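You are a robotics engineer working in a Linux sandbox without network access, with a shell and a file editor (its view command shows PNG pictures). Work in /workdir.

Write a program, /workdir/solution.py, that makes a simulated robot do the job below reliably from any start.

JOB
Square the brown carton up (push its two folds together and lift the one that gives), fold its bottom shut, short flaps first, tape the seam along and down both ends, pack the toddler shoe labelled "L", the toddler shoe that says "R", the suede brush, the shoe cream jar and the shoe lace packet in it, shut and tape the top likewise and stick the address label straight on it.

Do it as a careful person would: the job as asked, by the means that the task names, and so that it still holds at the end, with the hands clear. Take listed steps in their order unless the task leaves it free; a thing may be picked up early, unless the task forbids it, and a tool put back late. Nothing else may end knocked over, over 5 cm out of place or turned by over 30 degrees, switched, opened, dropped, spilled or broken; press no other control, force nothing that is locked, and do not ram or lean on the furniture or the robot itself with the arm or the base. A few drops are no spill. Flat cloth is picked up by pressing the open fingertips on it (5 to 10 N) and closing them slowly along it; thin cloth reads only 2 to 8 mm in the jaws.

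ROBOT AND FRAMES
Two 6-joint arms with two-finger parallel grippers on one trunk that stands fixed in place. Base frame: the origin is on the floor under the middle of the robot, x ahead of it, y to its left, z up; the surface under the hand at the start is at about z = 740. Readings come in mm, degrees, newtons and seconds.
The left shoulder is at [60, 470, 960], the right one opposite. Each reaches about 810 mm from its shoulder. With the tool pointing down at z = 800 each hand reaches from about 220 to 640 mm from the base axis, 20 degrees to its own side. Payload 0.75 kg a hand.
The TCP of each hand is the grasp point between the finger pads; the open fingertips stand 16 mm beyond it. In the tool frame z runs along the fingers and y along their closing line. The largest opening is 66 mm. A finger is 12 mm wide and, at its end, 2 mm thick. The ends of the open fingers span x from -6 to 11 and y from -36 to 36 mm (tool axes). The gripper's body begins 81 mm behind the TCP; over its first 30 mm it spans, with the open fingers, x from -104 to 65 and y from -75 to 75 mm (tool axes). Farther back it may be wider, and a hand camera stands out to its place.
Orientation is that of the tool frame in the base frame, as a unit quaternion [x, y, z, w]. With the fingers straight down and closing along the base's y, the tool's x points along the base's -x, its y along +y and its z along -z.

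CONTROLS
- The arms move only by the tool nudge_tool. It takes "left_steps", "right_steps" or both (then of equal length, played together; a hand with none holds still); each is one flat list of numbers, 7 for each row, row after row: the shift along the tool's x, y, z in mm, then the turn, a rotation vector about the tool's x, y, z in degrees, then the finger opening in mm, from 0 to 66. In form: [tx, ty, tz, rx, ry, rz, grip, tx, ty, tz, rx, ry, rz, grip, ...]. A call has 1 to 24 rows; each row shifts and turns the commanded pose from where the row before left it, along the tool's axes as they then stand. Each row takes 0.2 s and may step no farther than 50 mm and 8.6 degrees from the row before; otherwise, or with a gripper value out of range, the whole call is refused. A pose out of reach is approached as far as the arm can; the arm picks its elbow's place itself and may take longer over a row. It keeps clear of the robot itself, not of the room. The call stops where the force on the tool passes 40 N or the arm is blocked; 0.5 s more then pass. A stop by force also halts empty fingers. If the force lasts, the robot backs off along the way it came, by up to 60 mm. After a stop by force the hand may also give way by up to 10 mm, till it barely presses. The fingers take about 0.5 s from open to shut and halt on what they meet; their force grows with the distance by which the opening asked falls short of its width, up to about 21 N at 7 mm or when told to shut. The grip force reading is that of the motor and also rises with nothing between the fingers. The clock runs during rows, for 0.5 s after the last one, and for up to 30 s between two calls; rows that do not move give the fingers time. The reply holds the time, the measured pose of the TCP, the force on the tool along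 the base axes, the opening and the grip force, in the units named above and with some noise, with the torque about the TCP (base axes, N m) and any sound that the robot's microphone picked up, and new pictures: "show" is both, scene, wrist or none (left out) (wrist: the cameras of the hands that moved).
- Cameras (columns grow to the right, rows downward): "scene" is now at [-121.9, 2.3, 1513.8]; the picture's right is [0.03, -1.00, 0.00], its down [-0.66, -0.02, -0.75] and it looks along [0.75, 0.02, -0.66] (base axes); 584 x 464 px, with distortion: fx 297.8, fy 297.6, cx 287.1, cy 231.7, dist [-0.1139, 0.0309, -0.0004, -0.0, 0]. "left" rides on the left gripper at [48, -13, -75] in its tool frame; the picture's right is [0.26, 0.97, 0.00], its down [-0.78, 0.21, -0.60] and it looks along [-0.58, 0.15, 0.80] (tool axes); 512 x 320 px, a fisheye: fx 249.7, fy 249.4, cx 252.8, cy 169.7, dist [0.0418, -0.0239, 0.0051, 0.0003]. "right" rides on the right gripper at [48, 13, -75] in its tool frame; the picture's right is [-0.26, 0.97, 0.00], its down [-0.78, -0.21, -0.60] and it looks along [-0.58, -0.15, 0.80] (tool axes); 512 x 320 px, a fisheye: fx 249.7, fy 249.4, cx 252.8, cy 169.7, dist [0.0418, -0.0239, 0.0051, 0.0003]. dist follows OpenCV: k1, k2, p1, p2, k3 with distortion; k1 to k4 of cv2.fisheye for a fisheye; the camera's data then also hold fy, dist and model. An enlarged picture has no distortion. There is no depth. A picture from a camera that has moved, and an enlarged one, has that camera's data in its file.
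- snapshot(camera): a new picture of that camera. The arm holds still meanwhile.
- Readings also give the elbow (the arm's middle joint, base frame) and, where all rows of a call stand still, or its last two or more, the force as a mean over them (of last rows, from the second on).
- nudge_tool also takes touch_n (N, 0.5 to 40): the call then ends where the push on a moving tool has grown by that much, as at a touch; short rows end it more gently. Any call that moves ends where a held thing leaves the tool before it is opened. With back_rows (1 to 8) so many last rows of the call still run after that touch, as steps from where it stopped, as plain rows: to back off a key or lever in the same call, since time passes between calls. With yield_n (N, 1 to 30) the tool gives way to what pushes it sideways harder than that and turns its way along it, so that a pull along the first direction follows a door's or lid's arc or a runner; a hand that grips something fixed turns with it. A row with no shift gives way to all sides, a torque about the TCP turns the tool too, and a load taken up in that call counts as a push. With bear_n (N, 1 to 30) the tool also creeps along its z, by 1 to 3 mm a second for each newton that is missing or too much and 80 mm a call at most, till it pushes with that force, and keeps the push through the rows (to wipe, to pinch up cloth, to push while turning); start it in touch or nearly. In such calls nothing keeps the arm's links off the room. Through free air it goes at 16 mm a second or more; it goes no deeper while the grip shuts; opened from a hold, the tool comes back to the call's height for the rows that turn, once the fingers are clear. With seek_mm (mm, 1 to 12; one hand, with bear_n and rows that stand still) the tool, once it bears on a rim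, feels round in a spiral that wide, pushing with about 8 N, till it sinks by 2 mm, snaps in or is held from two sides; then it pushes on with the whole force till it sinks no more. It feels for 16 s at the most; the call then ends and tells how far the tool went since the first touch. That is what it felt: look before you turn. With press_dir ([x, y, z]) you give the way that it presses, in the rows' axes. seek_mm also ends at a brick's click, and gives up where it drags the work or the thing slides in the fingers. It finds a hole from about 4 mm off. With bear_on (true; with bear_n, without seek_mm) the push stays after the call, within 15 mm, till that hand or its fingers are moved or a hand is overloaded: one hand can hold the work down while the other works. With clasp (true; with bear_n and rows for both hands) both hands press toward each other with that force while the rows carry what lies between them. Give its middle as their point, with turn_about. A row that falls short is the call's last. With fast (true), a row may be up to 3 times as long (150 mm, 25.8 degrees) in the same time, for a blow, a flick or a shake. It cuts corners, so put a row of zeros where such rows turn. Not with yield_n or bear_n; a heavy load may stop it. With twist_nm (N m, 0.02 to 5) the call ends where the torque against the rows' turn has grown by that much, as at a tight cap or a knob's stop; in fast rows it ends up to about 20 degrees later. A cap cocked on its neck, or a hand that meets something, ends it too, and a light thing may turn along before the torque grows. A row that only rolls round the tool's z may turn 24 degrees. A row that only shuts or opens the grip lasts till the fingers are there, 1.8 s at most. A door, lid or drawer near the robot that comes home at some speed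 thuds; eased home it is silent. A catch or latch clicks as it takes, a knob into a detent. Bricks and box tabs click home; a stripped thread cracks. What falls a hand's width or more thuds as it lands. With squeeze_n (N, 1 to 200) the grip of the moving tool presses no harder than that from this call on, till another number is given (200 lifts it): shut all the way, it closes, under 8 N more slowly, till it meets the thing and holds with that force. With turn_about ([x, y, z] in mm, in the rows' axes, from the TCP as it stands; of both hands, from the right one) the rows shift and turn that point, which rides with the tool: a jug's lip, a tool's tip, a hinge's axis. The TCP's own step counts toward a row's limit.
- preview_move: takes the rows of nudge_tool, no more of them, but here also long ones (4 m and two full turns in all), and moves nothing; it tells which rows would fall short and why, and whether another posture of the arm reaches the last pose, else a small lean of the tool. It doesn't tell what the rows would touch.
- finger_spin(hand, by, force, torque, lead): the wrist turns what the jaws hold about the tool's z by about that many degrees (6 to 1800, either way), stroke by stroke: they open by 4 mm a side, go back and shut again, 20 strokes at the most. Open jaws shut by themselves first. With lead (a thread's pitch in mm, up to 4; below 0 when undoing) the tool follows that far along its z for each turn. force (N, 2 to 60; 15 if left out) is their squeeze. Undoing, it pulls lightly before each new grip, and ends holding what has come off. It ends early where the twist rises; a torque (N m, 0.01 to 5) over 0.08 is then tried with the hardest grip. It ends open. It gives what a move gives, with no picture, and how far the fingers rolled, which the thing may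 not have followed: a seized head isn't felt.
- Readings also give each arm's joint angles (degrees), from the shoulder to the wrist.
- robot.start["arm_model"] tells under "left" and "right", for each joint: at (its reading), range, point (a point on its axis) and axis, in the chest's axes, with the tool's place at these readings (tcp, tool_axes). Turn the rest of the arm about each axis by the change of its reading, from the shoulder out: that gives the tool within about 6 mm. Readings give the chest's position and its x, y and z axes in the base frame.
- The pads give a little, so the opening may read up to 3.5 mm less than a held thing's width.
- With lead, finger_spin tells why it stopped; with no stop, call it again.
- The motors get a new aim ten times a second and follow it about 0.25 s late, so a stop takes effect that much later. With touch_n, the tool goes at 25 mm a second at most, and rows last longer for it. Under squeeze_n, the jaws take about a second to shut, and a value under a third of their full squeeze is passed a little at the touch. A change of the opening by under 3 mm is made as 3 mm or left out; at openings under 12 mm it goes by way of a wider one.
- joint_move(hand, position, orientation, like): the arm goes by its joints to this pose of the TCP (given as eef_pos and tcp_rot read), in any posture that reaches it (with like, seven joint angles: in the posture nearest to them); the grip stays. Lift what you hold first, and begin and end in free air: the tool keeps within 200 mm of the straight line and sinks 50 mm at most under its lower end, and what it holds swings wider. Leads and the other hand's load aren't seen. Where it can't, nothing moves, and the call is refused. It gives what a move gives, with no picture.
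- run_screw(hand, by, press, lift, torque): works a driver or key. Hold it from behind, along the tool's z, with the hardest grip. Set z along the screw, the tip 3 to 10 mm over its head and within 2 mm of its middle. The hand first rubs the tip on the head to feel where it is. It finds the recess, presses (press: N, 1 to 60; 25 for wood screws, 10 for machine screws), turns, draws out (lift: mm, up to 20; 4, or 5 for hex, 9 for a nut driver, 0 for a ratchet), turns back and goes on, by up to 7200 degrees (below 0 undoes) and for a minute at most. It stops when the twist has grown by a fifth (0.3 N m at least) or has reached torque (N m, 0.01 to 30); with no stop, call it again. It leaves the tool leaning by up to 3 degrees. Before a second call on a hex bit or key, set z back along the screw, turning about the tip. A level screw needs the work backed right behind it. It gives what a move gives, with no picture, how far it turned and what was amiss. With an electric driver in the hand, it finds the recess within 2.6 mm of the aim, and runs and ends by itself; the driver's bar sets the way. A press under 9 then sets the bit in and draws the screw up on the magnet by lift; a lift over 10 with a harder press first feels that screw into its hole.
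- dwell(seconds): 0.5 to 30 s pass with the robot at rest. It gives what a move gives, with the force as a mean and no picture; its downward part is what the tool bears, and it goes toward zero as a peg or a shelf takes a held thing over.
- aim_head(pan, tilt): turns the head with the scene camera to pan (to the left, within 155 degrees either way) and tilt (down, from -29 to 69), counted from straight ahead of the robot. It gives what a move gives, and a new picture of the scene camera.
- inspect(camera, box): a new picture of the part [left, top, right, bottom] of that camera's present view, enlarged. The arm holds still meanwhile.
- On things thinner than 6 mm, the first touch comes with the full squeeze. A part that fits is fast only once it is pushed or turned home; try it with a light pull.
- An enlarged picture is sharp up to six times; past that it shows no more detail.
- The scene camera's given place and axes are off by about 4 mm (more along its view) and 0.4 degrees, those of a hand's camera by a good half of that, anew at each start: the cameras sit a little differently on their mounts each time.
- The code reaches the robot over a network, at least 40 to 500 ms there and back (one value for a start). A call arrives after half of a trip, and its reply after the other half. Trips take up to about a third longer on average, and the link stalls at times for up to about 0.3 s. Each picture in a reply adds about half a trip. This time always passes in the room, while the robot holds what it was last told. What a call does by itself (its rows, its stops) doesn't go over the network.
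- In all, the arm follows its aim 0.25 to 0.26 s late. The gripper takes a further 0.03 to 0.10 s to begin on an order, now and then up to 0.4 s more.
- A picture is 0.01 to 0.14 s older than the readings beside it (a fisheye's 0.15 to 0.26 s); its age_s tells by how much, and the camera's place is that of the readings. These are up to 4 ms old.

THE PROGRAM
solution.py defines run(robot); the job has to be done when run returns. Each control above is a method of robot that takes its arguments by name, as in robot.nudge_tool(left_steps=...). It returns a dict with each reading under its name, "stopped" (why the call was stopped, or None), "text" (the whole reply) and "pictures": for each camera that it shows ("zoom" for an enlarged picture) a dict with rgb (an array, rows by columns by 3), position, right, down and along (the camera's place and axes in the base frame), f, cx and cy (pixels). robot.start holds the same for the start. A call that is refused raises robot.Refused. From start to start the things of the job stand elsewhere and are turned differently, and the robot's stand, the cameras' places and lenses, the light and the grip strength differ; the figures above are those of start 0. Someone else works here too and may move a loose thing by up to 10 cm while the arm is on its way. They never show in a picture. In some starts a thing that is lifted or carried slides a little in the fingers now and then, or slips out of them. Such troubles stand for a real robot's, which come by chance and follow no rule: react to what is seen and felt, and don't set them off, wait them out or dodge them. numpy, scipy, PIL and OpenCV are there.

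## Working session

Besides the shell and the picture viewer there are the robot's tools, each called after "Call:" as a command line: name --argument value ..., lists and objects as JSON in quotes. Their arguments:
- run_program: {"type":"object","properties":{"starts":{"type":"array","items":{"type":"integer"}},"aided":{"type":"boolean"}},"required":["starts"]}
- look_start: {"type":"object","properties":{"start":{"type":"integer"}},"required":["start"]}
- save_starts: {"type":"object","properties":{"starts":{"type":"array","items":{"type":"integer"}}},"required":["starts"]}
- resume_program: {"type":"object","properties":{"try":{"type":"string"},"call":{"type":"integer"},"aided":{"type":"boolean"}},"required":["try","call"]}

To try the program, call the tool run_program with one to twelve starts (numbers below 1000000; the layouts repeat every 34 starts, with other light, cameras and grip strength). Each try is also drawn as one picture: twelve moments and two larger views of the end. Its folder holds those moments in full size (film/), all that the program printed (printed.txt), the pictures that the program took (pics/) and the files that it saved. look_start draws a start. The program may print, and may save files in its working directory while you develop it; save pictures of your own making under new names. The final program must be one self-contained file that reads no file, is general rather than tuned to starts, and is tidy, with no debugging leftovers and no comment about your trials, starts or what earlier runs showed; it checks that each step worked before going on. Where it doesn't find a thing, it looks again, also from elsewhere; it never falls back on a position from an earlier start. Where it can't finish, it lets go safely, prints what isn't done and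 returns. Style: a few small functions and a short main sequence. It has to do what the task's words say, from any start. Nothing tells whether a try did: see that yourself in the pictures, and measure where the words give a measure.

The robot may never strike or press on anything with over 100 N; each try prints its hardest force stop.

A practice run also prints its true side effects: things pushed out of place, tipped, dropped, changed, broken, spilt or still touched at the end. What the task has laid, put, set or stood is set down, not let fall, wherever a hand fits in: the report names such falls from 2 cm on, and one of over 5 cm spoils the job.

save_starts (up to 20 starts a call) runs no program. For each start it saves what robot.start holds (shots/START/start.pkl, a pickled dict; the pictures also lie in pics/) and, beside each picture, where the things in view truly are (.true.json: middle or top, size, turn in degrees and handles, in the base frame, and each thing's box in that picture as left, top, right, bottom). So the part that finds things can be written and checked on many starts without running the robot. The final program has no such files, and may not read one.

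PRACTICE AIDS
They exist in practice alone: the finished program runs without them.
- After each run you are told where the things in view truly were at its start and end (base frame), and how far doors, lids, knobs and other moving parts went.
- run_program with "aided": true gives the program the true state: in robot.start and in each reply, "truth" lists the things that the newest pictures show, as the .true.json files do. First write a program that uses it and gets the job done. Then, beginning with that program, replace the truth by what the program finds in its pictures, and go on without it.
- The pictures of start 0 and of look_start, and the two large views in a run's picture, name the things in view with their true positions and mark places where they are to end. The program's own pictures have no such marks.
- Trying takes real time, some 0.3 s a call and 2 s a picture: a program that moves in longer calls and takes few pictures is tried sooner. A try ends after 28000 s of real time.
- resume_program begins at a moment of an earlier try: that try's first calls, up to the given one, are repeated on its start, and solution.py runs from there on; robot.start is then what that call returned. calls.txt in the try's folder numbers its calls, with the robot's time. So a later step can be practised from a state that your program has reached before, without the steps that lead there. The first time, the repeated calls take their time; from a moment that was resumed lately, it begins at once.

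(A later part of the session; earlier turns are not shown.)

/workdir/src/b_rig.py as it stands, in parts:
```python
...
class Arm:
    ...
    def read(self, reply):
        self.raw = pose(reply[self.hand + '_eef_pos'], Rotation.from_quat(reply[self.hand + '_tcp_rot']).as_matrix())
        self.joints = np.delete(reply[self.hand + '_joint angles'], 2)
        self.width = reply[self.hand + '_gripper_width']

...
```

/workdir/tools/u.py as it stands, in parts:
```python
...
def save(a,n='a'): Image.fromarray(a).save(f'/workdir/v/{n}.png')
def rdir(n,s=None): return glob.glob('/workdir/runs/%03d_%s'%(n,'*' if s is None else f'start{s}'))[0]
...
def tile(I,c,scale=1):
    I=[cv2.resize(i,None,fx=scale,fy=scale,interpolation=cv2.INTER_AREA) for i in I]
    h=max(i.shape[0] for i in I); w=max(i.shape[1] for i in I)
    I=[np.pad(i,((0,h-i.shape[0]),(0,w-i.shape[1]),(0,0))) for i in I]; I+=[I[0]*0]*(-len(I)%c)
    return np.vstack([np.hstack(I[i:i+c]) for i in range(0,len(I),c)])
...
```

```bash
cd /workdir && cat dev/t.py dev/hook.py tools/mk.py tools/lg.sh tools/tv.py tools/u.py
```

```text
# ---- truth stand-ins
NAMES = {'toddler shoe': 'shoe', 'suede brush': 'brush', 'shoe cream jar': 'jar', 'shoe lace packet': 'packet'}
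def ipose(t, a=0, h=0): return spot(*t['centre'][:2], t['yaw'] + a, h)
def one(name):
    t = truth(name, True)
    return t[0] if t else None
def true_things(g):
    g.call('aim_head', pan=0, tilt=52)
    if not one('red tape gun') or not one('address label'):
        seen = g.robot.seen; g.zoom(vec(480, -330, 770), 260); g.robot.seen = seen + [t for t in g.robot.seen if t['name'] not in [x['name'] for x in seen]]
    goods = [(NAMES[t['name']], ipose(t)) for t in g.robot.seen if t['name'] in NAMES and t['foot_top_z'][0] < 742.5]
    g.blocks['goods'] = [thing_box(*x) for x in goods]; g.goods = goods
    if one('red tape gun') and one('red tape gun')['centre'][2] < 772:
        g.gun = ipose(one('red tape gun'), 0, 29); g.blocks['gun'] = gun_boxes(g.gun)
    if one('address label'):
        g.label = ipose(one('address label'), 90, 75); g.blocks['feeder'] = [box(g.label, (-57, -45, -75), (90, 45, 3))]
def zoom_carton(g, frame, tag, half=210):
    g.zoom(frame[:3, 3], half); g.robot.trace[-1]['tag'] = tag; g.robot.trace[-1]['guess'] = frame; g.robot.trace[-1]['rig'] = (g.head_mount, {h: (a.zero, a.shift, a.mount, a.joints, a.width) for h, a in g.arms.items()})
    if not one('brown carton') and not one('brown carton inside'): g.call('aim_head', pan=0, tilt=52)
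    flaps_log(tag)
def true_flat(g, guess, tag, h=80):
    zoom_carton(g, raised(guess, h), tag, 250)
    t = one('brown carton')
    if t: return ipose(t, 90)
    t = one('brown carton inside')
    return spot(*t['top'][:2], t['yaw'] + 90) @ move_by(45) if t else guess
def true_work(g, guess, tag):
    zoom_carton(g, guess, tag)
    t = one('brown carton') or one('brown carton inside')
    if not t: return guess
    yaw = yaw_of(guess) + wrap(t['yaw'] + 90 - yaw_of(guess), 180); h = guess[2, 3] - TABLE
    return spot(*t['centre'][:2], yaw, h) @ move_by(86.7) if t['name'] == 'brown carton' else spot(*t['top'][:2], yaw, h)
def fp(t): return '(%d %d %d)' % (t[0, 3], t[1, 3], round(yaw_of(t)))
def note(g, frame, upper, lower): g.blocks['carton'] = panels(frame, upper, lower)
def survey(g):
    g.blocks['unknown'] = [box(pose(), (200, -700, 700), (900, 700, 815)), box(pose(), (620, -450, 700), (900, 450, 1040))]
    g.park('left', 'right')
    g.overview = View(g.call('aim_head', pan=0, tilt=52)['pictures']['scene'])
    pickle.dump(g.robot.seen, open('truth.pkl', 'wb'))
    g.flat = survey_flat(g, find_flat(g)); r = abs(g.debug[1]); del g.debug
    t = true_flat(g, g.flat, 'flat', 0); log('flat', fp(g.flat), fp(t), 'res %.2f %d' % (np.median(r), len(r)))
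    g.zoom(vec(540, 330, 760), 300); g.zoom(vec(480, -370, 780), 280)
    true_things(g); del g.blocks['unknown']
    v = g.overview; v.hide(corners([flat_box(g.flat)])); B = find_placard(v); v.hidden[:] = 0
    g.blocks['placard'] = [box(B @ turn(LEFT, 26), (0, -225, -60), (150, 225, 320))]; g.blocks['carton'] = [flat_box(g.flat)]
    g.high = best_place(work_places(ON_FLAPS, (375, 5)), lambda w: shutting_eases(g, w))
    g.goal = choose_flat_place(g, g.flat, g.high); log('placard', fp(B), 'high', fp(g.high), 'flat goal', fp(g.goal))
def st_slide(g):
    if g.goal is not g.flat and gap(g.goal, g.flat) > 0:
        slide_flat(g, g.flat, g.goal); g.flat = true_flat(g, g.goal, 'flat', 0); log('slid', fp(g.flat), fp(g.goal)); g.blocks['carton'] = [flat_box(g.flat)]
def wall_now():
    t = one('brown carton left wall') or one('brown carton right wall')
    return t['now'] if t else 90
def true_up(g, hand, tag):
    for _ in range(3):
        g.flat = true_flat(g, g.flat, tag); a = wall_now(); say(hand)
        if abs(a - 90) < 1.3: break
        g.move(speed=25, rest=2, **{hand: shifted(g.arms[hand].aim, g.flat[:3, 1] * 170 * cos(a))})
def st_square(g):
    lift_fold(g, g.flat, FORCE); true_up(g, 'right', 'held')
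    note(g, g.flat @ LYING, flaps(), flaps())
def st_shorts(g):
    fold_lying(g, g.flat, 'left'); g.flat = true_flat(g, g.flat, 'left short'); note(g, g.flat @ LYING, flaps(near=50), flaps())
    take_over(g, g.flat); true_up(g, 'left', 'held2'); fold_lying(g, g.flat, 'right')
    g.move(left=[on_tube(g.flat, 50), shifted(on_tube(g.flat, 70), g.flat[:3, 1] * 160 - g.flat[:3, 0] * 80)])
    g.flat = true_flat(g, g.flat, 'both shorts'); note(g, g.flat @ LYING, flaps(far=50, near=50), flaps())
def st_stand(g):
    stand_up(g, g.flat, g.high); g.high = true_work(g, g.high, 'stood'); note(g, g.high, flaps(far=50, near=50), flaps())
def shut(g, name, lower, start):
    W = getattr(g, name)
    sink_shorts(g, W, start); W = true_work(g, W, 'sunk'); note(g, W, flaps(far=70, near=70), lower)
    fold_right_long(g, W); W = true_work(g, W, 'right long'); note(g, W, flaps(50, 85, 0, 85), lower)
    fold_left_long(g, W); W = true_work(g, W, 'shut'); note(g, W, SHUT, lower); say('left'); setattr(g, name, W)
def st_bottom(g): shut(g, 'high', flaps(), 50)
def taping(g, W):
    true_things(g); home = g.gun; del g.blocks['gun']
    take_gun(g, home, W); hold = on_gun()
    def rel():
        g.zoom(at(g.right.tcp @ inv(hold), (40, 0, 0)), 170); g.robot.trace[-1]['tag'] = 'gun'
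        t = one('red tape gun')
        if not t: return vec(0, 0, 0)
        I = inv(g.right.tcp @ inv(hold)); c, h = at(I, t['centre']), at(I, t['handles'][0])
        nose = c + 1.5 * (c - h + (-94, -17, 0)); log('   gun', g.right.width, c, nose); return nose
    hold = on_gun(GUN_LEAN + rel()[2] / 3.3)
    log('   heard', roll_tape(g, W, hold)); rel()
    put_gun(g, home, W, hold); g.park('right'); true_things(g); log('   gun back', fp(home), fp(g.gun))
    return true_work(g, W, 'taped')
def st_tape1(g): g.high = taping(g, g.high); note(g, g.high, SHUT, flaps())
def st_flip(g):
    goal = best_place(work_places(UPRIGHT, g.high[:2, 3]), lambda w: turning_eases(g, g.high, w))
    turn_over(g, g.high, goal); g.low = true_work(g, goal, 'flipped'); log('flip', fp(goal), fp(g.low)); note(g, g.low, flaps(), SHUT); g.park('right')
def st_pack(g):
    slots = list(SLOTS)
    for _ in range(12):
        if not slots: break
        g.park('left'); g.zoom(vec(540, 330, 760), 300); true_things(g); g.low = true_work(g, g.low, 'packing'); note(g, g.low, flaps(), SHUT)
        options = []
        for kind, place in g.goods:
            slot = next((s for s in slots if s[0] == kind), None)
            if not slot or gap(place, g.low) < 110: continue
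            g.blocks['goods'] = [thing_box(*x) for x in g.goods if x[1] is not place]
            options.append((plan_grasp(g, kind, place, slot[2]), slot, place))
        (merit, turned_place, lean, off), slot, place = max(options, key=lambda o: (min(o[0][0], 4), -SLOTS.index(o[1])))
        kind = slot[0]; log('  ', kind, fp(place), 'merit %.0f' % merit, lean, [(o[1][0], int(o[0][0])) for o in options])
        g.blocks['goods'] = [thing_box(*x) for x in g.goods if x[1] is not place]
        if merit < 0:
            (merit, *_), slot, place = min(options, key=lambda o: size(o[2][:2, 3] - shoulder(1)[:2])); log('   rake', slot[0], fp(place))
            rake(g, slot[0], place); continue
        hand = turned_place @ grasp(kind, lean, off)
        g.go('left', densely([raised(hand, 70), hand]), grip=66); g.move(left=raised(hand, 55)); g.settle('left'); g.snap('left'); g.robot.trace[-1]['tag'] = kind
        width = pick(g, kind, hand); g.left.cargo = at(inv(grasp(kind, lean, off)), corners([thing_box(kind, pose())], 40))
        way = lowering(g.low, kind, *slot[1:], lean, off); place_in(g, way, width); g.left.cargo = np.zeros((0, 3)); slots.remove(slot)
        e = [e for e in g.robot.trace[-4:-1]][-2]; raw = e['r']['left_eef_pos']; log('   width', width, 'z off', raw[2] - arm_frames(1, e['q']['left'])[-1][2, 3])
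    g.park('left'); g.low = true_work(g, g.low, 'packed'); g.call('aim_head', pan=0, tilt=52)
    log('   in box', [(NAMES[t['name']], at(inv(g.low), t['centre']).round(), t['tilt']) for t in g.robot.seen if t['name'] in NAMES]); g.blocks['goods'] = []
def st_top(g):
    shut(g, 'low', SHUT, 0)
def st_tape2(g): g.low = taping(g, g.low); note(g, g.low, SHUT, SHUT)
def st_label(g):
    true_things(g); take_label(g, g.label, g.low); g.zoom(g.right.tcp[:3, 3], 120); lay_label(g, g.low @ ON_LID); g.park('left', 'right'); W = true_work(g, g.low, 'labelled')
    t = one('address label'); log('   label', t and (at(inv(W), t['centre']), wrap(t['yaw'] - yaw_of(W), 90), t['tilt'], t['foot_top_z']))
STAGES = dict(survey=survey, slide=st_slide, square=st_square, shorts=st_shorts, stand=st_stand, bottom=st_bottom, tape1=st_tape1, flip=st_flip, pack=st_pack, top=st_top, tape2=st_tape2, label=st_label)
def dev_main(g):
    names = list(STAGES)
    for name in names[names.index(FROM) + 1 if FROM else 0:names.index(UNTIL) + 1]:
        STAGES[name](g); mark(name)
FORCE = 20


# ================================================================ DEV HOOK
import pickle, time, traceback, sys
np.set_printoptions(precision=1, suppress=True, linewidth=220)
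T0 = time.time()
SHOW = False


def log(*a):
    with open('log.txt', 'a') as f:
        print(*a, file=f)


class Spy:
    def __init__(s, robot, calls):
        s.robot, s.start, s.Refused, s.calls, s.trace, s.last, s.seen = robot, robot.start, robot.Refused, calls, [], robot.start, robot.start.get('truth', [])

    def __getattr__(s, name):
        def f(**kw):
            if SHOW and name == 'nudge_tool' and 'show' not in kw: kw['show'] = 'scene'
            try:
                r = getattr(s.robot, name)(**kw)
            except s.Refused as e:
                log('   REFUSED', name, e); raise
            s.calls += 1; s.reply = r
            if 'left_eef_pos' in r: s.last = r
            if r.get('truth'): s.seen = r['truth']
            fr = [x.name for x in traceback.extract_stack()[:-1] if x.name not in ('call', '<module>', 'run', 'dev_run', '<lambda>')][-4:]
            s.trace.append(dict(n=s.calls, name=name, at=fr, kw=kw if name == 'inspect' or name == 'snapshot' else None, aim={h: a.aim for h, a in G.arms.items()}, q={h: a.q for h, a in G.arms.items()},
                                r={k: v for k, v in r.items() if k not in ('pictures',)}, pics={c: {k: v for k, v in p.items() if k != 'rgb'} for c, p in (r.get('pictures') or {}).items()}))
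            if r.get('stopped'): log(f'   #{s.calls} STOP', fr, r['stopped'][:150])
            return r
        return f


def truth(word, exact=False):
    return [t for t in G.robot.seen if (word == t['name'] if exact else word in t['name'])]


def say(hand, tag=''):
    a = G.arms[hand]; t = a.tcp
    log(f'  #{G.robot.calls} {tag} {hand[0]}', np.round(t[:3, 3]).astype(int), 'off', t[:3, 3] - a.aim[:3, 3], 'dq', a.joints - a.q, 'w', a.width, 'q', np.round(a.joints).astype(int))


def flaps_log(tag=''):
    def one(t):
        n = t['name'][13:].replace(' flap', '').replace('back', 'K').replace('front', 'F').replace('left', 'L').replace('right', 'R').replace(' bottom', 'b').replace(' top', 't').replace(' wall', 'w')
        return f"{n}={t['now']:.0f}" if 'now' in t else f"{n}{[int(x) for x in t.get('centre', t.get('top'))]} y{t['yaw']:.0f} t{t.get('tilt')}"
    log('     T', tag, ' '.join(sorted(one(t) for t in truth('carton') if not (abs(t.get('now', 9)) < 1 and 'top' in t['name']))))


STATES = {}


def mark(name):
    G.call('dwell', seconds=0.5) if 'left_eef_pos' not in getattr(G.robot, 'reply', G.robot.start) else 0
    def plain(o):
        if type(o).__name__ in CLASSES: return ('__obj__', type(o).__name__, plain(o.__dict__))
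        if isinstance(o, dict): return {k: plain(v) for k, v in o.items() if k not in ('robot', 'left', 'right') or isinstance(v, Arm) and 'blocks' not in o}
        if isinstance(o, list): return [plain(v) for v in o]
        if isinstance(o, np.ndarray) and o.size > 20000: return ('__zeros__', o.shape)
        return o
    STATES[name] = (G.robot.calls, pickle.dumps(plain(G.__dict__)))
    pickle.dump(STATES, open('states.pkl', 'wb'))
    log('==', name, 'call', G.robot.calls, 't', G.robot.last['time_s'], 'real %d cpu %d' % (time.time() - T0, time.process_time()))


CLASSES = ('Arm', 'View', 'Carton')


def revive(o):
    if isinstance(o, tuple) and o and isinstance(o[0], str) and o[0] == '__obj__':
        x = object.__new__(globals()[o[1]]); x.__dict__.update(revive(o[2])); return x
    if isinstance(o, tuple) and o and isinstance(o[0], str) and o[0] == '__zeros__': return np.zeros(o[1], np.uint8)
    return {k: revive(v) for k, v in o.items()} if isinstance(o, dict) else o


def run(robot):
    global G
    G = Rig(Spy(robot, STATE[0] if STATE else 0))
    if STATE:
        G.__dict__.update(revive(pickle.loads(STATE[1]))); G.left, G.right = G.arms.values()
    try:
        dev_main(G)
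    except Exception as e:
        log('FAIL', repr(e), [(f.name, f.lineno) for f in traceback.extract_tb(e.__traceback__)][1:])
    finally:
        try: mark('end')
        finally: pickle.dump(G.robot.trace, open('trace.pkl', 'wb'))
"""mk.py exp.py [run[_start] mark]: build solution.py from src/ + dev/hook.py + experiment; mk.py final: src/ alone"""
import sys,pickle,glob,os
src=''.join(open(p).read() for p in sorted(glob.glob('/workdir/src/*.py')))
if sys.argv[1]!='final':
    st=None; name=None
    if len(sys.argv)>2:
        r=sys.argv[2].split('_'); d=glob.glob('/workdir/runs/%03d_%s'%(int(r[0]),'start'+r[1] if len(r)>1 else '*'))[0]
        name=sys.argv[3]; st=pickle.load(open(d+'/states.pkl','rb'))[name]; print(os.path.basename(d),'call',st[0])
    src+=open('/workdir/dev/hook.py').read()+'\n'+''.join(open('/workdir/dev/'+p).read() for p in sys.argv[1].split(','))+'\nFROM = %r\nSTATE = %r\n'%(name,st)
compile(src,'s','exec')
open('/workdir/solution.py','w').write(src)
#!/bin/bash
# lg.sh run [from-pattern]: the logs of a run
for d in $(ls -d /workdir/runs/$(printf %03d $1)_start* | sort -V); do echo "-- $(basename $d)"; if [ -n "$2" ]; then sed -n "/$2/,\$p" $d/log.txt; else cat $d/log.txt; fi | sed -e 's/ inside\[[^]]*\] y[-0-9]* tNone//' -e 's/[A-Z][bt]=-\?[01] //g' -e 's/Kw=[0-9]* //' -e 's/ (the readings are.*measured one.//' -e 's/ (the readings are.*//' -e 's/ real .*//' | cut -c1-${W:-230}; done
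"""tv.py run start from to: calls with each moved hand's offset from its aim (calibrated-free), joint deviation and the truth"""
exec(open('/workdir/tools/u.py').read())
d=rdir(int(sys.argv[1]),sys.argv[2]); T=trace(d); a,b=map(int,sys.argv[3:5]); last=None
def fl(tr):
    o=[]
    for t in tr:
        if 'carton' in t['name'] and 'inside' not in t['name']:
            n=t['name'][13:].replace(' flap','').replace('back','K').replace('front','F').replace('left','L').replace('right','R').replace(' bottom','b').replace(' top','t').replace(' wall','w')
            if 'now' not in t: o.append('%s y%.0f t%s'%([int(x) for x in t['centre']],t['yaw'],t['tilt']))
            elif abs(t['now'])>=1 and n not in('Kw','Rw'): o.append('%s=%.0f'%(n,t['now']))
    return ' '.join(sorted(o))
for e in T:
    if a<=e['n']<=b:
        s='%d %s %s'%(e['n'],e['name'][:5],'/'.join(x for x in e['at'] if x not in('move','dev_main') and not x.startswith('st_'))[-22:]); r=e['r']
        for h,side in SIDE.items():
            if h+'_eef_pos' in r and (last is None or e['n']==a or size(e['q'][h]-last['q'][h])>1e-6 or r['stopped']):
                q=np.delete(r[h+'_joint angles'],2); off=(arm_frames(side,q)[-1]-arm_frames(side,e['q'][h])[-1])[:3,3]
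                s+=' |%s %s off %s F %s q3 %d q5 %d'%(h[0],e['aim'][h][:3,3].astype(int),off.round().astype(int),np.round(r[h+'_contact_force']).astype(int),q[2],q[4])
        print(s.replace('[ ','[').replace('  ',' ').replace('  ',' '),fl(r.get('truth',[])) if e['pics'] else '',r.get('heard') or '',(r.get('stopped') or '')[:90])
    last=e
"""helpers for the src/ generation"""
import sys,json,pickle,glob,os,time
from PIL import Image
exec(compile(''.join(open(p).read() for p in sorted(glob.glob('/workdir/src/*.py'))),'src','exec'))
np.set_printoptions(precision=1,suppress=True,linewidth=200)
def load(path):
    path=path.replace('.png','').replace('.json','')
    d=json.load(open(path+'.json')); d['rgb']=np.array(Image.open(path+'.png').convert('RGB'))
    return View(d)
def save(a,n='a'): Image.fromarray(a).save(f'/workdir/v/{n}.png')
def rdir(n,s=None): return glob.glob('/workdir/runs/%03d_%s'%(n,'*' if s is None else f'start{s}'))[0]
def rdirs(n): return sorted(glob.glob('/workdir/runs/%03d_*'%n),key=lambda d:int(d.split('start')[1]))
def trace(d): return pickle.load(open(d+'/trace.pkl','rb'))
def shots(d):
    """(trace entry, camera, View) for each picture of a run"""
    fs=[f for f in sorted(glob.glob(d+'/pics/*.png'),key=lambda f:int(os.path.basename(f).split('_')[0])) if '/000_' not in f]
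    es=[(t,c) for t in trace(d) for c in t['pics']]
    return [(t,c,f) for (t,c),f in zip(es,fs[len(fs)-len(es):])]
def tile(I,c,scale=1):
    I=[cv2.resize(i,None,fx=scale,fy=scale,interpolation=cv2.INTER_AREA) for i in I]
    h=max(i.shape[0] for i in I); w=max(i.shape[1] for i in I)
    I=[np.pad(i,((0,h-i.shape[0]),(0,w-i.shape[1]),(0,0))) for i in I]; I+=[I[0]*0]*(-len(I)%c)
    return np.vstack([np.hstack(I[i:i+c]) for i in range(0,len(I),c)])
def text(im,s,k=.6): return cv2.putText(np.ascontiguousarray(im),str(s),(4,int(26*k)),0,k,(0,255,0),2 if k>.5 else 1)
def things(s):
    out={}
    for c in ('scene','left','right'):
        for t in json.load(open(f'/workdir/shots/{s}/pics/000_{c}.true.json'))['things']:
            n=t['name']
            if n=='toddler shoe' and n in out and out[n]['centre']!=t['centre']: n='toddler shoe2'
            out.setdefault(n,t)
    return out
```

```bash
cd /workdir && ls tools runs | head -150 | tr '\n' ' '; echo; cat tools/dry3.py; cat tools/w2.py; ls /tmp/*.py 2>/dev/null
```

```text
runs: 002_start1 004_start7 005_start7 006_start7 007_start10 007_start12 007_start13 008_start12 009_start12 010_start12 011_start12 012_start12 013_start12 014_start12 015_start12 016_start12 017_start12 018_start12 019_start12 020_start12 021_start12 022_start12 023_start12 024_start12 025_start12 026_start12 027_start12 028_start12 029_start12 030_start12 031_start12 032_start12 033_start12 034_start12 035_start12 036_start12 037_start12 038_start12 039_start12 040_start12 041_start12 042_start12 043_start12 044_start12 045_start12 046_start12 047_start12 048_start12 049_start12 050_start12 051_start12 052_start12 053_start12 054_start12 055_start12 056_start12 057_start12 058_start12 059_start12 060_start12 061_start12 062_start12 063_start12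 064_start12 065_start12 066_start10 066_start12 066_start17 066_start19 066_start21 066_start27 066_start28 066_start29 066_start31 066_start32 066_start6 066_start8 067_start12 067_start27 067_start29 067_start6 068_start12 068_start27 068_start29 068_start6 069_start12 069_start27 069_start29 069_start6 070_start12 070_start17 070_start27 070_start6 071_start12 071_start17 071_start27 071_start6 072_start6 073_start12 073_start17 073_start27 073_start6 074_start12 075_start12  tools: b.py c1.py c2.py c3.py c4.py c5.py c6.py c7.py cal1.py cal2.py cal3.py cal4.py col.py col2.py colstat.py crop.py dry.py dry2.py dry3.py l.sh lay.py lg.sh mk.py mont.py stiff.py stiff2.py t.py tr.py tv.py u.py w.py w2.py 
"""dry3.py starts: kinematic dry run of the staged dev program with ideal perception; reports reach, clearance and time"""
exec(open('/workdir/tools/dry2.py').read().split("if __name__")[0])
exec(open('/workdir/tools/w.py').read().split("if __name__=='__main__':\n  for s in map")[0].split('\n',1)[1])
for st in map(int,sys.argv[1:] or range(34)):
    ns={}; exec(compile(open('/workdir/solution.py').read(),'sol','exec'),ns); os.chdir(tempfile.mkdtemp())
    rig0,F,Gn,A,I=fake_rig(st); fake=Fake(pickle.load(open(f'/workdir/shots/{st}/start.pkl','rb')),[])
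    goods=[[k.strip('2'),p] for k,p in I.items()]; worst={}
    def true_things(g):
        g.goods=[tuple(x) for x in goods]; g.blocks['goods']=[thing_box(*x) for x in goods]; g.gun=raised(Gn,29); g.label=raised(A,75)
        for k in ('gun','feeder'): g.blocks[k]=rig0.blocks[k]
    def survey_flat(g,f): g.debug=(0,np.ones(3)); return F
    def rake(g,kind,place,r=ns['rake']):
        r(g,kind,place); d=place[:3,3]-shoulder(1); d[2]=0
        for x in goods:
            if x[1] is place: x[1]=shifted(place,-d/size(d)*85)
    def pick(g,kind,hand,r=ns['pick']):
        goods.remove(min(goods,key=lambda x:gap(x[1],hand))) if 0 else goods.pop(int(np.argmin([gap(x[1],hand) for x in goods]))); return r(g,kind,hand)
    ns.update(true_things=true_things,survey_flat=survey_flat,find_flat=lambda g:F,true_flat=lambda g,f,*a:f,true_work=lambda g,w,t:w,find_placard=lambda v:rig0.blocks['placard'][0][0]@move_by(-75,0,-150),
              expect=lambda *a:0,rake=rake,pick=pick,say=lambda *a:0,mark=lambda n:worst.__setitem__(n,'t%d'%fake.r['time_s']))
    import traceback
    def each():
        g=ns['G']; fr=[f.name for f in traceback.extract_stack() if f.filename=='sol']; where=[n for n in fr if n not in ('run','dev_main','move','call','f','settle','jaws','shut','taping','roll','snap') and not n.startswith('st_')][:1]
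        for h,side in SIDE.items():
            q=np.delete(fake.r[h+'_joint angles'],2); w=fake.r[h+'_gripper_width']; P=at(fake.T[h],hand_points(float(round(w)))); o='left' if side<0 else 'right'
            m={'q3':q[2]-42,'lim':joint_room(q)-3,'stand':distance(P,[STAND])-3,'arm':distance(P,arm_boxes(-side,np.delete(fake.r[o+'_joint angles'],2),fake.r[o+'_gripper_width'])[2:])-3}
            for k,v in m.items():
                key=(*where,h[0],k)
                if v<worst.get(key,0): worst[key]=v
    fake.each=each
    ns['run'](fake)
    L=open('log.txt').read().split('\n')
    print(st,*['%s:%d'%('/'.join(k),v) for k,v in worst.items() if not isinstance(v,str)],[v for v in worst.values() if isinstance(v,str)][-1],*[l[:200] for l in L if 'FAIL' in l or 'rake' in l or len(sys.argv)==2],sep='\n' if len(sys.argv)==2 else ' ',flush=True)
exec(open('/workdir/tools/w.py').read().split("if __name__=='__main__':\n  for s in map")[0])
def why(rig,gen):
    global room,clear_of_things
    r0,c0=room,clear_of_things; note=[]
    def r1(side,path):
        f=tracks(side,path)
        if not f: note.append('unreach'); return -99
        r,t=max(f,key=lambda x:x[0]); j=np.minimum(t-LIMITS[0],LIMITS[1]-t).min(0)
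        k={'q%d'%(j.argmin()+1):j.min(),'straight':t[:,2].min()-35,'sing':abs(t[:,4]).min()-5}; n=min(k,key=k.get)
        note.append('%s %d'%(n if k[n]<=r+.01 else 'jump',r)); return r
    def c1(rig,P):
        d={n:distance(P,b) for n,b in dict(rig.blocks,stand=[STAND]).items()}; n=min(d,key=d.get); note.append('%s %d'%(n,d[n])); return d[n]
    room,clear_of_things=r1,c1; out=[]
    for i,v in enumerate(gen()):
        if v<LIM: out.append('%d:'%i+'/'.join(n for n in note if n=='unreach' or int(n.split()[1])<LIM+5))
        note.clear()
    room,clear_of_things=r0,c0
    return ' '.join(out)
LIM=9
for s in map(int,sys.argv[1:] or range(34)):
    rig,F,G,A,I=fake_rig(s)
    W=best_place(work_places(ON_FLAPS,(375,5)),lambda w:shutting_eases(rig,w)); F2=choose_flat_place(rig,F,W); f=lambda t:'(%d %d %d)'%(t[0,3],t[1,3],round(yaw_of(t)))
    U=best_place(work_places(UPRIGHT,W[:2,3]),lambda w:turning_eases(rig,W,w))
    print(s,f(F),'->',f(F2) if F2 is not F else '=',why(rig,lambda:lying_eases(rig,F2,W)),'| W',f(W),why(rig,lambda:shutting_eases(rig,W)),'| U',f(U),why(rig,lambda:turning_eases(rig,W,U)),flush=True)
/tmp/a.py
/tmp/f1.py
/tmp/fix.py
/tmp/g1.py
/tmp/k1.py
/tmp/r1.py
/tmp/r2.py
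/tmp/r3.py
/tmp/r4.py
/tmp/r5.py
/tmp/r6.py
/tmp/r7.py
/tmp/r8.py
/tmp/s1.py
```

```bash
cd /workdir && python3 tools/tv.py 73 27 84 96; tools/lg.sh 73 | head -120
```

```text
84 dwell as_main/_run_code/mark |l [297 323 1001] off [-3 1 1] F [6 -4 2] q3 133 q5 53 |r [355 -65 986] off [-2 1 2] F [1 3 -4] q3 109 q5 -48   
85 joint stand_up/go/swing |l [251 362 944] off [-1 0 -1] F [1 -1 2] q3 142 q5 70   
86 joint stand_up/go/swing |l [224 236 1030] off [0 1 -1] F [1 -2 4] q3 151 q5 88   
87 nudge stand_up |l [260 136 920] off [0 1 -1] F [-1 7 5] q3 134 q5 85   
88 nudge stand_up/settle   
89 nudge stand_up/settle   
90 nudge stand_up |l [316 125 915] off [0 1 0] F [-2 6 4] q3 129 q5 81   
91 nudge stand_up/jaws   
92 nudge stand_up |l [427 75 1006] off [9 8 17] F [-7 15 9] q3 75 q5 61   
93 nudge stand_up/settle   
94 nudge stand_up/settle   
95 nudge stand_up |l [427 75 982] off [9 0 34] F [-4 4 -1] q3 76 q5 58 |r [355 -65 986] off [0 2 11] F [-1 0 4] q3 109 q5 -48   stopped in row 4 (left hand): the force on the tool passed its limit at 40 N (the readings
-- 073_start6
     T flat [395, 34, 742] y-105 t0
flat (393 38 -15) (395 34 -15) res 0.14 411
placard (655 -115 0) high (375 -10 58) flat goal (385 18 0)
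== survey call 37 t 55.5
     T flat Lw=2 [388, 17, 742] y-92 t0
slid (388 17 -2) (385 18 0)
== slide call 46 t 72.9
   span 408.408567985523 399.37944444741134 1.4668822221043456
     T held Lw=91 Rw=91 [391, 18, 742] y-91 t0
  #56  r [369 -79 941] off [ 8.4 10.3 34.9] dq [-0.  -2.6 -1.7 -0.3 -1.  -1.1] w 57.9 q [ 51   9 110  -1  23  60]
== square call 57 t 93.4
     T left short Lb=50 Lw=90 Rw=90 [394, 17, 742] y-92 t0
     T held2 Lb=50 Lw=88 Rw=88 [394, 17, 742] y-92 t0
  #70  l [389  42 936] off [ 3.8 -8.7 26.4] dq [ 0.2 -2.  -0.9  0.2 -1.2 -0.1] w 0.0 q [ 51  24  85   4  46 -15]
     T held2 Lb=50 Lw=91 Rw=91 [394, 17, 742] y-92 t0
  #72  l [389  49 936] off [ 3.8 -6.9 26.5] dq [ 0.2 -2.1 -0.8 -0.1 -0.8  0.1] w 0.0 q [ 51  23  86   4  46 -15]
     T both shorts Lb=50 Lw=86 Rb=50 Rw=86 [396, 19, 742] y-91 t0
== shorts call 80 t 138.1
     T stood Fb=-2 Ft=2 Lb=50 Lw=86 Rb=50 Rw=86 [325, -84, 876] y-32 t90
== stand call 92 t 159.5
     T sunk Lb=68 Lw=88 Rb=88 Rw=88 [323, -85, 876] y-32 t90
     T right long Fb=48 Lb=89 Lw=88 Rb=86 Rw=88 [317, -89, 876] y-33 t90
     T shut Fb=90 Ft=2 Kb=90 Lb=90 Lw=88 Rb=90 [319, -87, 876] y-32 t90
  #131  l [323  -1 937] off [-0.8 -4.4 15.3] dq [ 0.3 -1.  -0.6  1.1 -0.5  0.7] w 0.0 q [  42   33   93 -100  -61 -120]
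== bottom call 132 t 240.2
FAIL Trouble('a place is out of reach of the right arm') [('dev_main', 1519), ('st_tape1', 1481), ('taping', 1470), ('take_gun', 1084), ('move', 371), ('<genexpr>', 371), ('whirls', 271), ('solve', 266)]
== end call 139 t 252.8
-- 073_start12
     T flat [441, 100, 742] y-90 t0
flat (441 100 0) (441 100 0) res 0.14 467
placard (710 0 0) high (375 5 62) flat goal (430 90 -5)
== survey call 32 t 53.4
     T flat Lw=2 [436, 93, 742] y-93 t0
slid (436 93 -3) (430 90 -5)
== slide call 41 t 68.0
   span 407.075087636431 398.9735089402213 0.8475891346661228
     T held Lw=90 Rw=90 [440, 95, 742] y-92 t0
  #53  r [416  -5 943] off [ 8.3  7.7 40.6] dq [-0.1 -2.8 -1.5 -0.6 -1.  -1. ] w 56.9 q [53 26 84 -5 34 59]
== square call 54 t 92.3
     T left short Lb=51 Lw=90 Rw=90 [444, 94, 742] y-94 t0
     T held2 Lb=51 Lw=88 Rw=88 [444, 94, 742] y-94 t0
  #71  l [438 119 936] off [ 2.8 -8.  23.5] dq [ 0.4 -2.  -0.6  0.8 -1.2 -0.3] w 0.0 q [ 40  18  94  13  42 -32]
     T held2 Lb=51 Lw=91 Rw=91 [444, 94, 742] y-94 t0
  #73  l [439 125 936] off [ 3.1 -6.3 23.7] dq [ 0.3 -2.2 -0.4  0.7 -1.  -0.3] w 0.0 q [ 40  18  95  13  42 -32]
     T both shorts Lb=51 Lw=86 Rb=50 Rw=86 [444, 101, 742] y-93 t0
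== shorts call 82 t 146.3
     T stood Fb=-2 Lb=51 Lw=86 Rb=50 Rw=86 [336, -72, 876] y-28 t90
== stand call 96 t 172.3
     T sunk Ft=2 Lb=68 Lw=88 Rb=84 Rw=88 [335, -76, 876] y-28 t90
     T right long Fb=47 Lb=89 Lw=88 Rb=85 Rw=88 [324, -77, 876] y-29 t90
     T shut Fb=90 Kb=90 Lb=90 Lw=88 Rb=90 [327, -73, 876] y-28 t90
  #140  l [325  12 937] off [ 0.2 -3.6 14.6] dq [ 0.1 -0.9 -0.6  0.8 -0.7  0.1] w 0.0 q [  42   28  102  -94  -62 -124]
== bottom call 141 t 265.5
   gun 21.8 [-1.8  0.8 -2. ] [-2.6  0.1 -3.6]
   heard ['None', 'snap, rip, rip, rip', 'snap, rip, rip rip', 'None None', 'None None']
   gun 22.1 [ 5.9 -0.8  2.8] [ 5.6 -6.4  6.9]
   gun back (455 -298 5) (455 -298 5)
     T taped Fb=90 Kb=90 Lb=90 Lw=88 Rb=90 Rw=88 [326, -74, 876] y-29 t90
== tape1 call 183 t 369.4
     T flipped Kb=90 Lw=88 Rw=88 [348, -91, 792] y154 t90
flip (375 -10 62) (386 -13 64)
== flip call 197 t 402.3
     T packing [348, -91, 792] y154 t90
   shoe (371 385 0) merit 12 9 [('shoe', 11), ('shoe', 5), ('brush', 14), ('jar', 14), ('packet', 8)]
   width 41.6 z off 0.7089385471247169
     T packing [348, -91, 792] y154 t90
   shoe (669 396 -71) merit 6 19 [('shoe', 5), ('brush', 14), ('jar', 14), ('packet', 8)]
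   width 40.8 z off -0.09723662686599255
     T packing [349, -92, 793] y154 t90
   brush (504 267 -34) merit 14 0 [('brush', 14), ('jar', 14), ('packet', 8)]
   width 31.7 z off -0.1052237578023778
     T packing [349, -92, 792] y154 t90
   jar (558 453 -73) merit 14 0 [('jar', 14), ('packet', 8)]
   width 48.9 z off 0.926010825470712
     T packing [349, -92, 792] y154 t90
   packet (606 263 -88) merit 9 -5 [('packet', 8)]
   width 38.5 z off 25.42779332569762
     T packed [349, -92, 792] y154 t90
   in box [('shoe', array([ 36., -49., -23.]), 0), ('shoe', array([-28., -47., -23.]), 0), ('brush', array([-62.,  61., -31.]), 0), ('jar', array([ -4.,  50., -26.]), 0), ('packet', array([ 53.,  58., -34.]), 0)]
== pack call 323 t 591.9
     T sunk Fb=90 Lt=70 Lw=88 Rt=66 Rw=88 [349, -92, 792] y154 t90
     T right long Fb=90 Ft=48 Lb=90 Lt=89 Lw=88 Rt=90 [346, -97, 792] y152 t90
     T shut Fb=90 Ft=90 Kb=90 Kt=90 Lt=90 Rt=90 Rw=88 [350, -95, 792] y153 t90
  #364  l [348  -9 853] off [ 3.3 -4.9 15.6] dq [ 0.1 -0.9 -0.7  1.  -0.5  0.5] w 0.0 q [  43   43   94  -88  -61 -133]
== top call 365 t 682.6
   gun 21.8 [-3.1  1.1 -2.2] [-3.6  1.7 -4.5]
   heard ['None', 'snap, rip, rip, rip', 'rip, rip, rip, rip None', 'None rip', 'None snap']
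   gun 22.4 [ 5.3 -1.   2.8] [ 6.2 -8.2  6.6]
   gun back (460 -298 4) (460 -298 4)
     T taped Ft=90 Kb=90 Kt=90 Lt=90 Lw=88 Rt=90 Rw=88 [350, -96, 792] y153 t90
== tape2 call 408 t 787.1
FAIL Trouble('a place is out of reach of the left arm') [('dev_main', 1519), ('st_label', 1513), ('lay_label', 1224), ('go', 414)]
== end call 425 t 817.8
-- 073_start17
     T flat [487, 167, 742] y-83 t0
flat (484 168 7) (487 167 7) res 0.11 468
placard (805 50 0) high (375 5 62) flat goal (484 168 7)
== survey call 36 t 54.3
== slide call 36 t 54.3
   span 407.41761302781765 400.07028243026326 0.04712301515962736
     T held Lw=89 Rw=89 [489, 172, 742] y-81 t0
  #46  r [480  65 942] off [ 6.1  4.7 44.3] dq [-0.1 -2.8 -1.3 -0.1 -0.7 -0.6] w 57.9 q [50 49 42  4 53 41]
== square call 47 t 77.9
     T left short Lb=49 Lw=88 Rw=88 [495, 172, 742] y-84 t0
     T held2 Lb=49 Lw=87 Rw=87 [495, 172, 742] y-84 t0
  #60  l [486 196 935] off [ 4.8 -6.7 22.5] dq [ 0.3 -1.8 -1.   0.5 -0.5  0. ] w 0.0 q [ 30  18  94  12  44 -34]
     T held2 Lb=49 Lw=90 Rw=90 [495, 172, 742] y-84 t0
  #62  l [484 206 936] off [ 4.3 -6.1 23.3] dq [ 0.3 -1.9 -0.9  0.1 -0.4  0.4] w 0.0 q [ 29  17  96  12  44 -36]
     T both shorts Lb=48 Lw=86 Rb=50 Rw=86 [497, 170, 742] y-83 t0
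== shorts call 72 t 127.3
     T stood Fb=-4 Kb=-5 Lb=48 Lw=84 Rb=51 Rw=84 [320, -55, 876] y-39 t89
== stand call 87 t 153.0
     T sunk Lb=66 Lw=88 Rb=88 Rw=88 [319, -50, 876] y-42 t90
     T right long Fb=48 Ft=2 Lb=89 Lw=88 Rb=86 Rw=88 [313, -51, 876] y-42 t90
     T shut Fb=90 Kb=90 Lb=90 Lw=88 Rb=90 [319, -45, 876] y-42 t90
  #125  l [335  36 936] off [ 0.2 -3.  13.5] dq [ 0.1 -0.8 -0.5  1.1  0.6  0.6] w 0.0 q [38 34 90 73 73 57]
== bottom call 126 t 234.5
FAIL AttributeError("'Rig' object has no attribute 'gun'") [('dev_main', 1519), ('st_tape1', 1481), ('taping', 1469)]
== end call 129 t 237.2
```

```bash
cd /workdir && tools/lg.sh 73 | sed -n '/073_start27/,$p'; ls runs/073_start27 runs/073_start27/film; python3 - <<'E'
exec(open('/workdir/tools/u.py').read())
d=rdir(73,27)
fs=sorted(glob.glob(d+'/film/*'))
print(fs)
I=[np.array(Image.open(f).convert('RGB')) for f in fs[-3:]]
print([i.shape for i in I])
save(tile(I,3,0.7))
E
```

```text
-- 073_start27
     T flat [290, 147, 742] y-79 t0
flat (290 145 11) (290 147 11) res 0.13 324
placard (640 5 0) high (375 5 62) flat goal (415 155 15)
== survey call 33 t 64.6
     T flat Lw=2 [412, 157, 742] y-75 t0
slid (412 157 15) (415 155 15)
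== slide call 42 t 84.5
   span 408.87964863142673 400.2286416401753 -0.5562060748336535
     T held Lw=90 Rw=90 [415, 160, 742] y-75 t0
  #56  r [424  55 944] off [ 8.5  5.8 44. ] dq [-0.3 -3.  -1.2  0.  -1.1 -1. ] w 58.1 q [56 37 65  4 40 36]
== square call 57 t 114.8
     T left short Lb=51 Lw=89 Rw=89 [421, 161, 742] y-77 t0
     T held2 Lb=51 Lw=87 Rw=87 [421, 161, 742] y-77 t0
  #73  l [410 185 934] off [ 6.2 -6.8 19.7] dq [ 0.2 -1.6 -1.   0.3 -0.9  0.1] w 0.0 q [ 36   7 110  10  37 -16]
     T held2 Lb=51 Lw=91 Rw=91 [421, 161, 742] y-77 t0
  #75  l [407 195 935] off [ 5.7 -4.5 20.3] dq [ 0.1 -1.9 -0.8  0.2 -0.7  0. ] w 0.0 q [ 35   6 112  10  37 -18]
     T both shorts Lb=50 Lw=86 Rb=51 Rw=86 [420, 165, 742] y-76 t0
== shorts call 84 t 174.6
   #95 STOP ['dev_main', 'st_stand', 'stand_up', 'move'] stopped in row 4 (left hand): the force on the tool passed its limit at 40 N
FAIL Trouble('stopped in row 4 (left hand): the force on the tool passed its limit at 40 N) [('dev_main', 1519), ('st_stand', 1461), ('stand_up', 933), ('move', 383), ('call', 355)]
== end call 95 t 196.8
runs/073_start27:
calls.txt
film
film.png
log.txt
pics
printed.txt
solution.py
states.pkl
trace.pkl
truth.pkl

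runs/073_start27/film:
00_0s.png
01_19s.png
02_29s.png
03_47s.png
04_59s.png
05_80s.png
06_92s.png
07_115s.png
08_130s.png
09_153s.png
10_175s.png
11_197s.png
['/workdir/runs/073_start27/film/00_0s.png', '/workdir/runs/073_start27/film/01_19s.png', '/workdir/runs/073_start27/film/02_29s.png', '/workdir/runs/073_start27/film/03_47s.png', '/workdir/runs/073_start27/film/04_59s.png', '/workdir/runs/073_start27/film/05_80s.png', '/workdir/runs/073_start27/film/06_92s.png', '/workdir/runs/073_start27/film/07_115s.png', '/workdir/runs/073_start27/film/08_130s.png', '/workdir/runs/073_start27/film/09_153s.png', '/workdir/runs/073_start27/film/10_175s.png', '/workdir/runs/073_start27/film/11_197s.png']
[(400, 640, 3), (400, 640, 3), (400, 640, 3)]
```

```bash
cd /workdir && python3 - <<'E'
exec(open('/workdir/tools/u.py').read())
d=rdir(73,27)
fs=sorted(glob.glob(d+'/film/*'))
I=[np.array(Image.open(f).convert('RGB')) for f in fs[-2:]]
save(tile(I,2,1))
E
tail -c 2500 runs/073_start27/printed.txt
```

```text
(no output)
```

View /workdir/v/a.png

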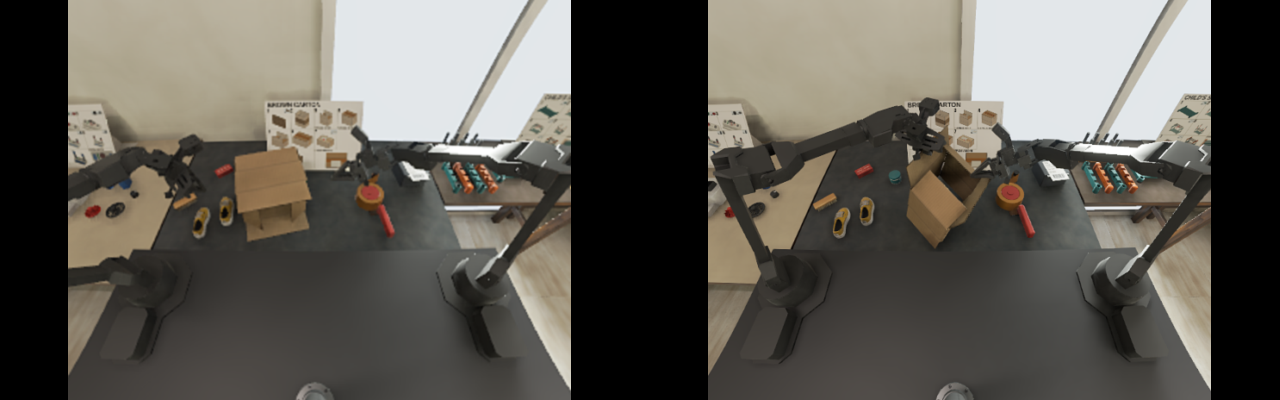

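```bash
cd /workdir && cat /tmp/r8.py; cat tools/w.py | head -30; cat tools/dry2.py | head -60
```

```text
import sys; sys.path.insert(0,'/workdir/tools')
from t import *
DOWN = axes(-UP, x=(-1, 0, 0))
exec(open('/workdir/dev/p1.py').read())
import col
def clasp(K, side, el, gap, roll):
    return K @ point((side * (88.5 + gap), 0, 0), 90 + 90 * side, el, roll)
for (x,y,yaw) in ((379,-30,64),(400,30,70)):
  for d in (1,-1):
    for side in (1,-1):
      for roll in (180,0):
        P=[]
        for psi in np.linspace(0,180,19):
            K=pose((x,y,842+68*np.sin(np.radians(psi))**.5),turn(UP,yaw)@turn((1,0,0),d*psi))
            P.append(clasp(K,side,35*np.cos(np.radians(psi)),0,roll))
        f=path_postures(side,P)
        print(x,y,d,side,roll,[(int(r),t[0].round().astype(int).tolist(),t[9].round().astype(int).tolist(),t[-1].round().astype(int).tolist()) for r,t in f if r>-10])
exec(open('/workdir/tools/u.py').read())
NAMES={'shoe':'toddler shoe','shoe2':'toddler shoe2','brush':'suede brush','jar':'shoe cream jar','packet':'shoe lace packet'}
def layout(s):
    T=things(s)
    for d in glob.glob(f'/workdir/runs/*_start{s}/truth.pkl'):
        for t in pickle.load(open(d,'rb'))+[t for e in trace(os.path.dirname(d))[:60] for t in e['r'].get('truth',[])]: T.setdefault(t['name'],t)
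    P=lambda n,a=0: spot(*T[n]['centre'][:2],T[n]['yaw']+a)
    if 'brown carton' in T: F=P('brown carton',90)
    elif 'brown carton left wall' in T: F=spot(T['brown carton left wall']['centre'][0],T['brown carton left wall']['centre'][1]-35,0)
    else: F=spot(*T['brown carton back wall']['centre'][:2],0)@move_by(y=170)
    G=P('red tape gun') if 'red tape gun' in T else spot(F[0,3]+14,F[1,3]-398,5)
    A=P('address label',90) if 'address label' in T else F@move_by(70,-550)
    return F,G,A,{k:P(n) for k,n in NAMES.items() if n in T}
def fake_rig(s):
    F,G,A,I=layout(s); rig=object.__new__(Rig)
    rig.blocks={k:[thing_box(k.strip('2'),p)] for k,p in I.items()}
    rig.blocks['gun']=gun_boxes(raised(G,29))
    rig.blocks['feeder']=[box(A,(-57,-45,0),(90,45,78))]
    rig.blocks['placard']=[box(spot(min(790,max(620,F[0,3]+300)),F[1,3]-85,0),(10,-215,0),(140,215,300))]
    return rig,F,G,A,I
if __name__=='__main__':
  for s in map(int,sys.argv[1:] or range(34)):
    rig,F,G,A,I=fake_rig(s); t0=time.time()
    W=choose_work_place(rig); t1=time.time(); F2=choose_flat_place(rig,F,W); f=lambda t:'(%d %d %d)'%(t[0,3],t[1,3],round(yaw_of(t)))
    print(s,f(F),'->',f(F2) if F2 is not F else '=',*[int(e) for e in lying_eases(rig,F2,W)],'| W',f(W),*[int(e) for e in standing_eases(rig,W)],'| %.0f %.0f s'%(t1-t0,time.time()-t1))
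"""dry2.py start: run solution.py on a purely kinematic robot"""
import sys,os,runpy,tempfile,copy
exec(open('/workdir/tools/u.py').read())
class Fake:
    class Refused(Exception): pass
    def __init__(s,start,truth):
        s.start=start; s.r=copy.deepcopy({k:v for k,v in start.items() if k!='pictures'}); s.pics=start['pictures']; s.r['truth']=truth; s.start['truth']=truth
        s.T={h:pose(start[h+'_eef_pos'],Rotation.from_quat(start[h+'_tcp_rot']).as_matrix()) for h in SIDE}
    def set(s,h,T,near=None):
        near=np.delete(s.r[h+'_joint angles'] if near is None else near,2)
        qs=postures(SIDE[h],T); s.T[h]=T
        if not qs: print('UNREACHABLE',h,T[:3,3]); return
        q=nearest(qs,near)
        if np.abs(q-near).max()>25: print('JUMP',h,near,q)
        s.r[h+'_joint angles']=list(np.insert(q,2,0)); s.r[h+'_eef_pos']=list(T[:3,3]); s.r[h+'_tcp_rot']=list(Rotation.from_matrix(T[:3,:3]).as_quat())
    def out(s,**k):
        s.r['stopped']=None; s.r['text']=''
        return dict(s.r,pictures=dict(s.pics,zoom=s.pics['scene']))
    def nudge_tool(s,**k):
        R={h:np.reshape(k.get(h+'_steps',[]),(-1,7)) for h in SIDE}
        for i in range(max(map(len,R.values()))):
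            for h in SIDE:
                if len(R[h]):
                    r=R[h][i]; assert size(r[:3])<=50 and size(r[3:6])<=8.6,('ROW',h,r)
                    s.set(h,s.T[h]@pose(r[:3],from_rotvec(r[3:6]))); s.r[h+'_gripper_width']=r[6]
            s.r['time_s']+=.2; s.each()
        s.r['time_s']+=.5
        return s.out()
    def each(s): pass
    def joint_move(s,hand,position,orientation,like):
        s.set(hand,pose(position,Rotation.from_quat(orientation).as_matrix()),like); s.r['time_s']+=3; return s.out()
    def __getattr__(s,n): return lambda **k: s.out()
if __name__=='__main__':
  for st in sys.argv[1:]:
    ns=runpy.run_path('/workdir/solution.py')
    os.chdir(tempfile.mkdtemp())
    ns['run'](Fake(pickle.load(open(f'/workdir/shots/{st}/start.pkl','rb')),list(things(st).values())))
    print(open('log.txt').read())
```

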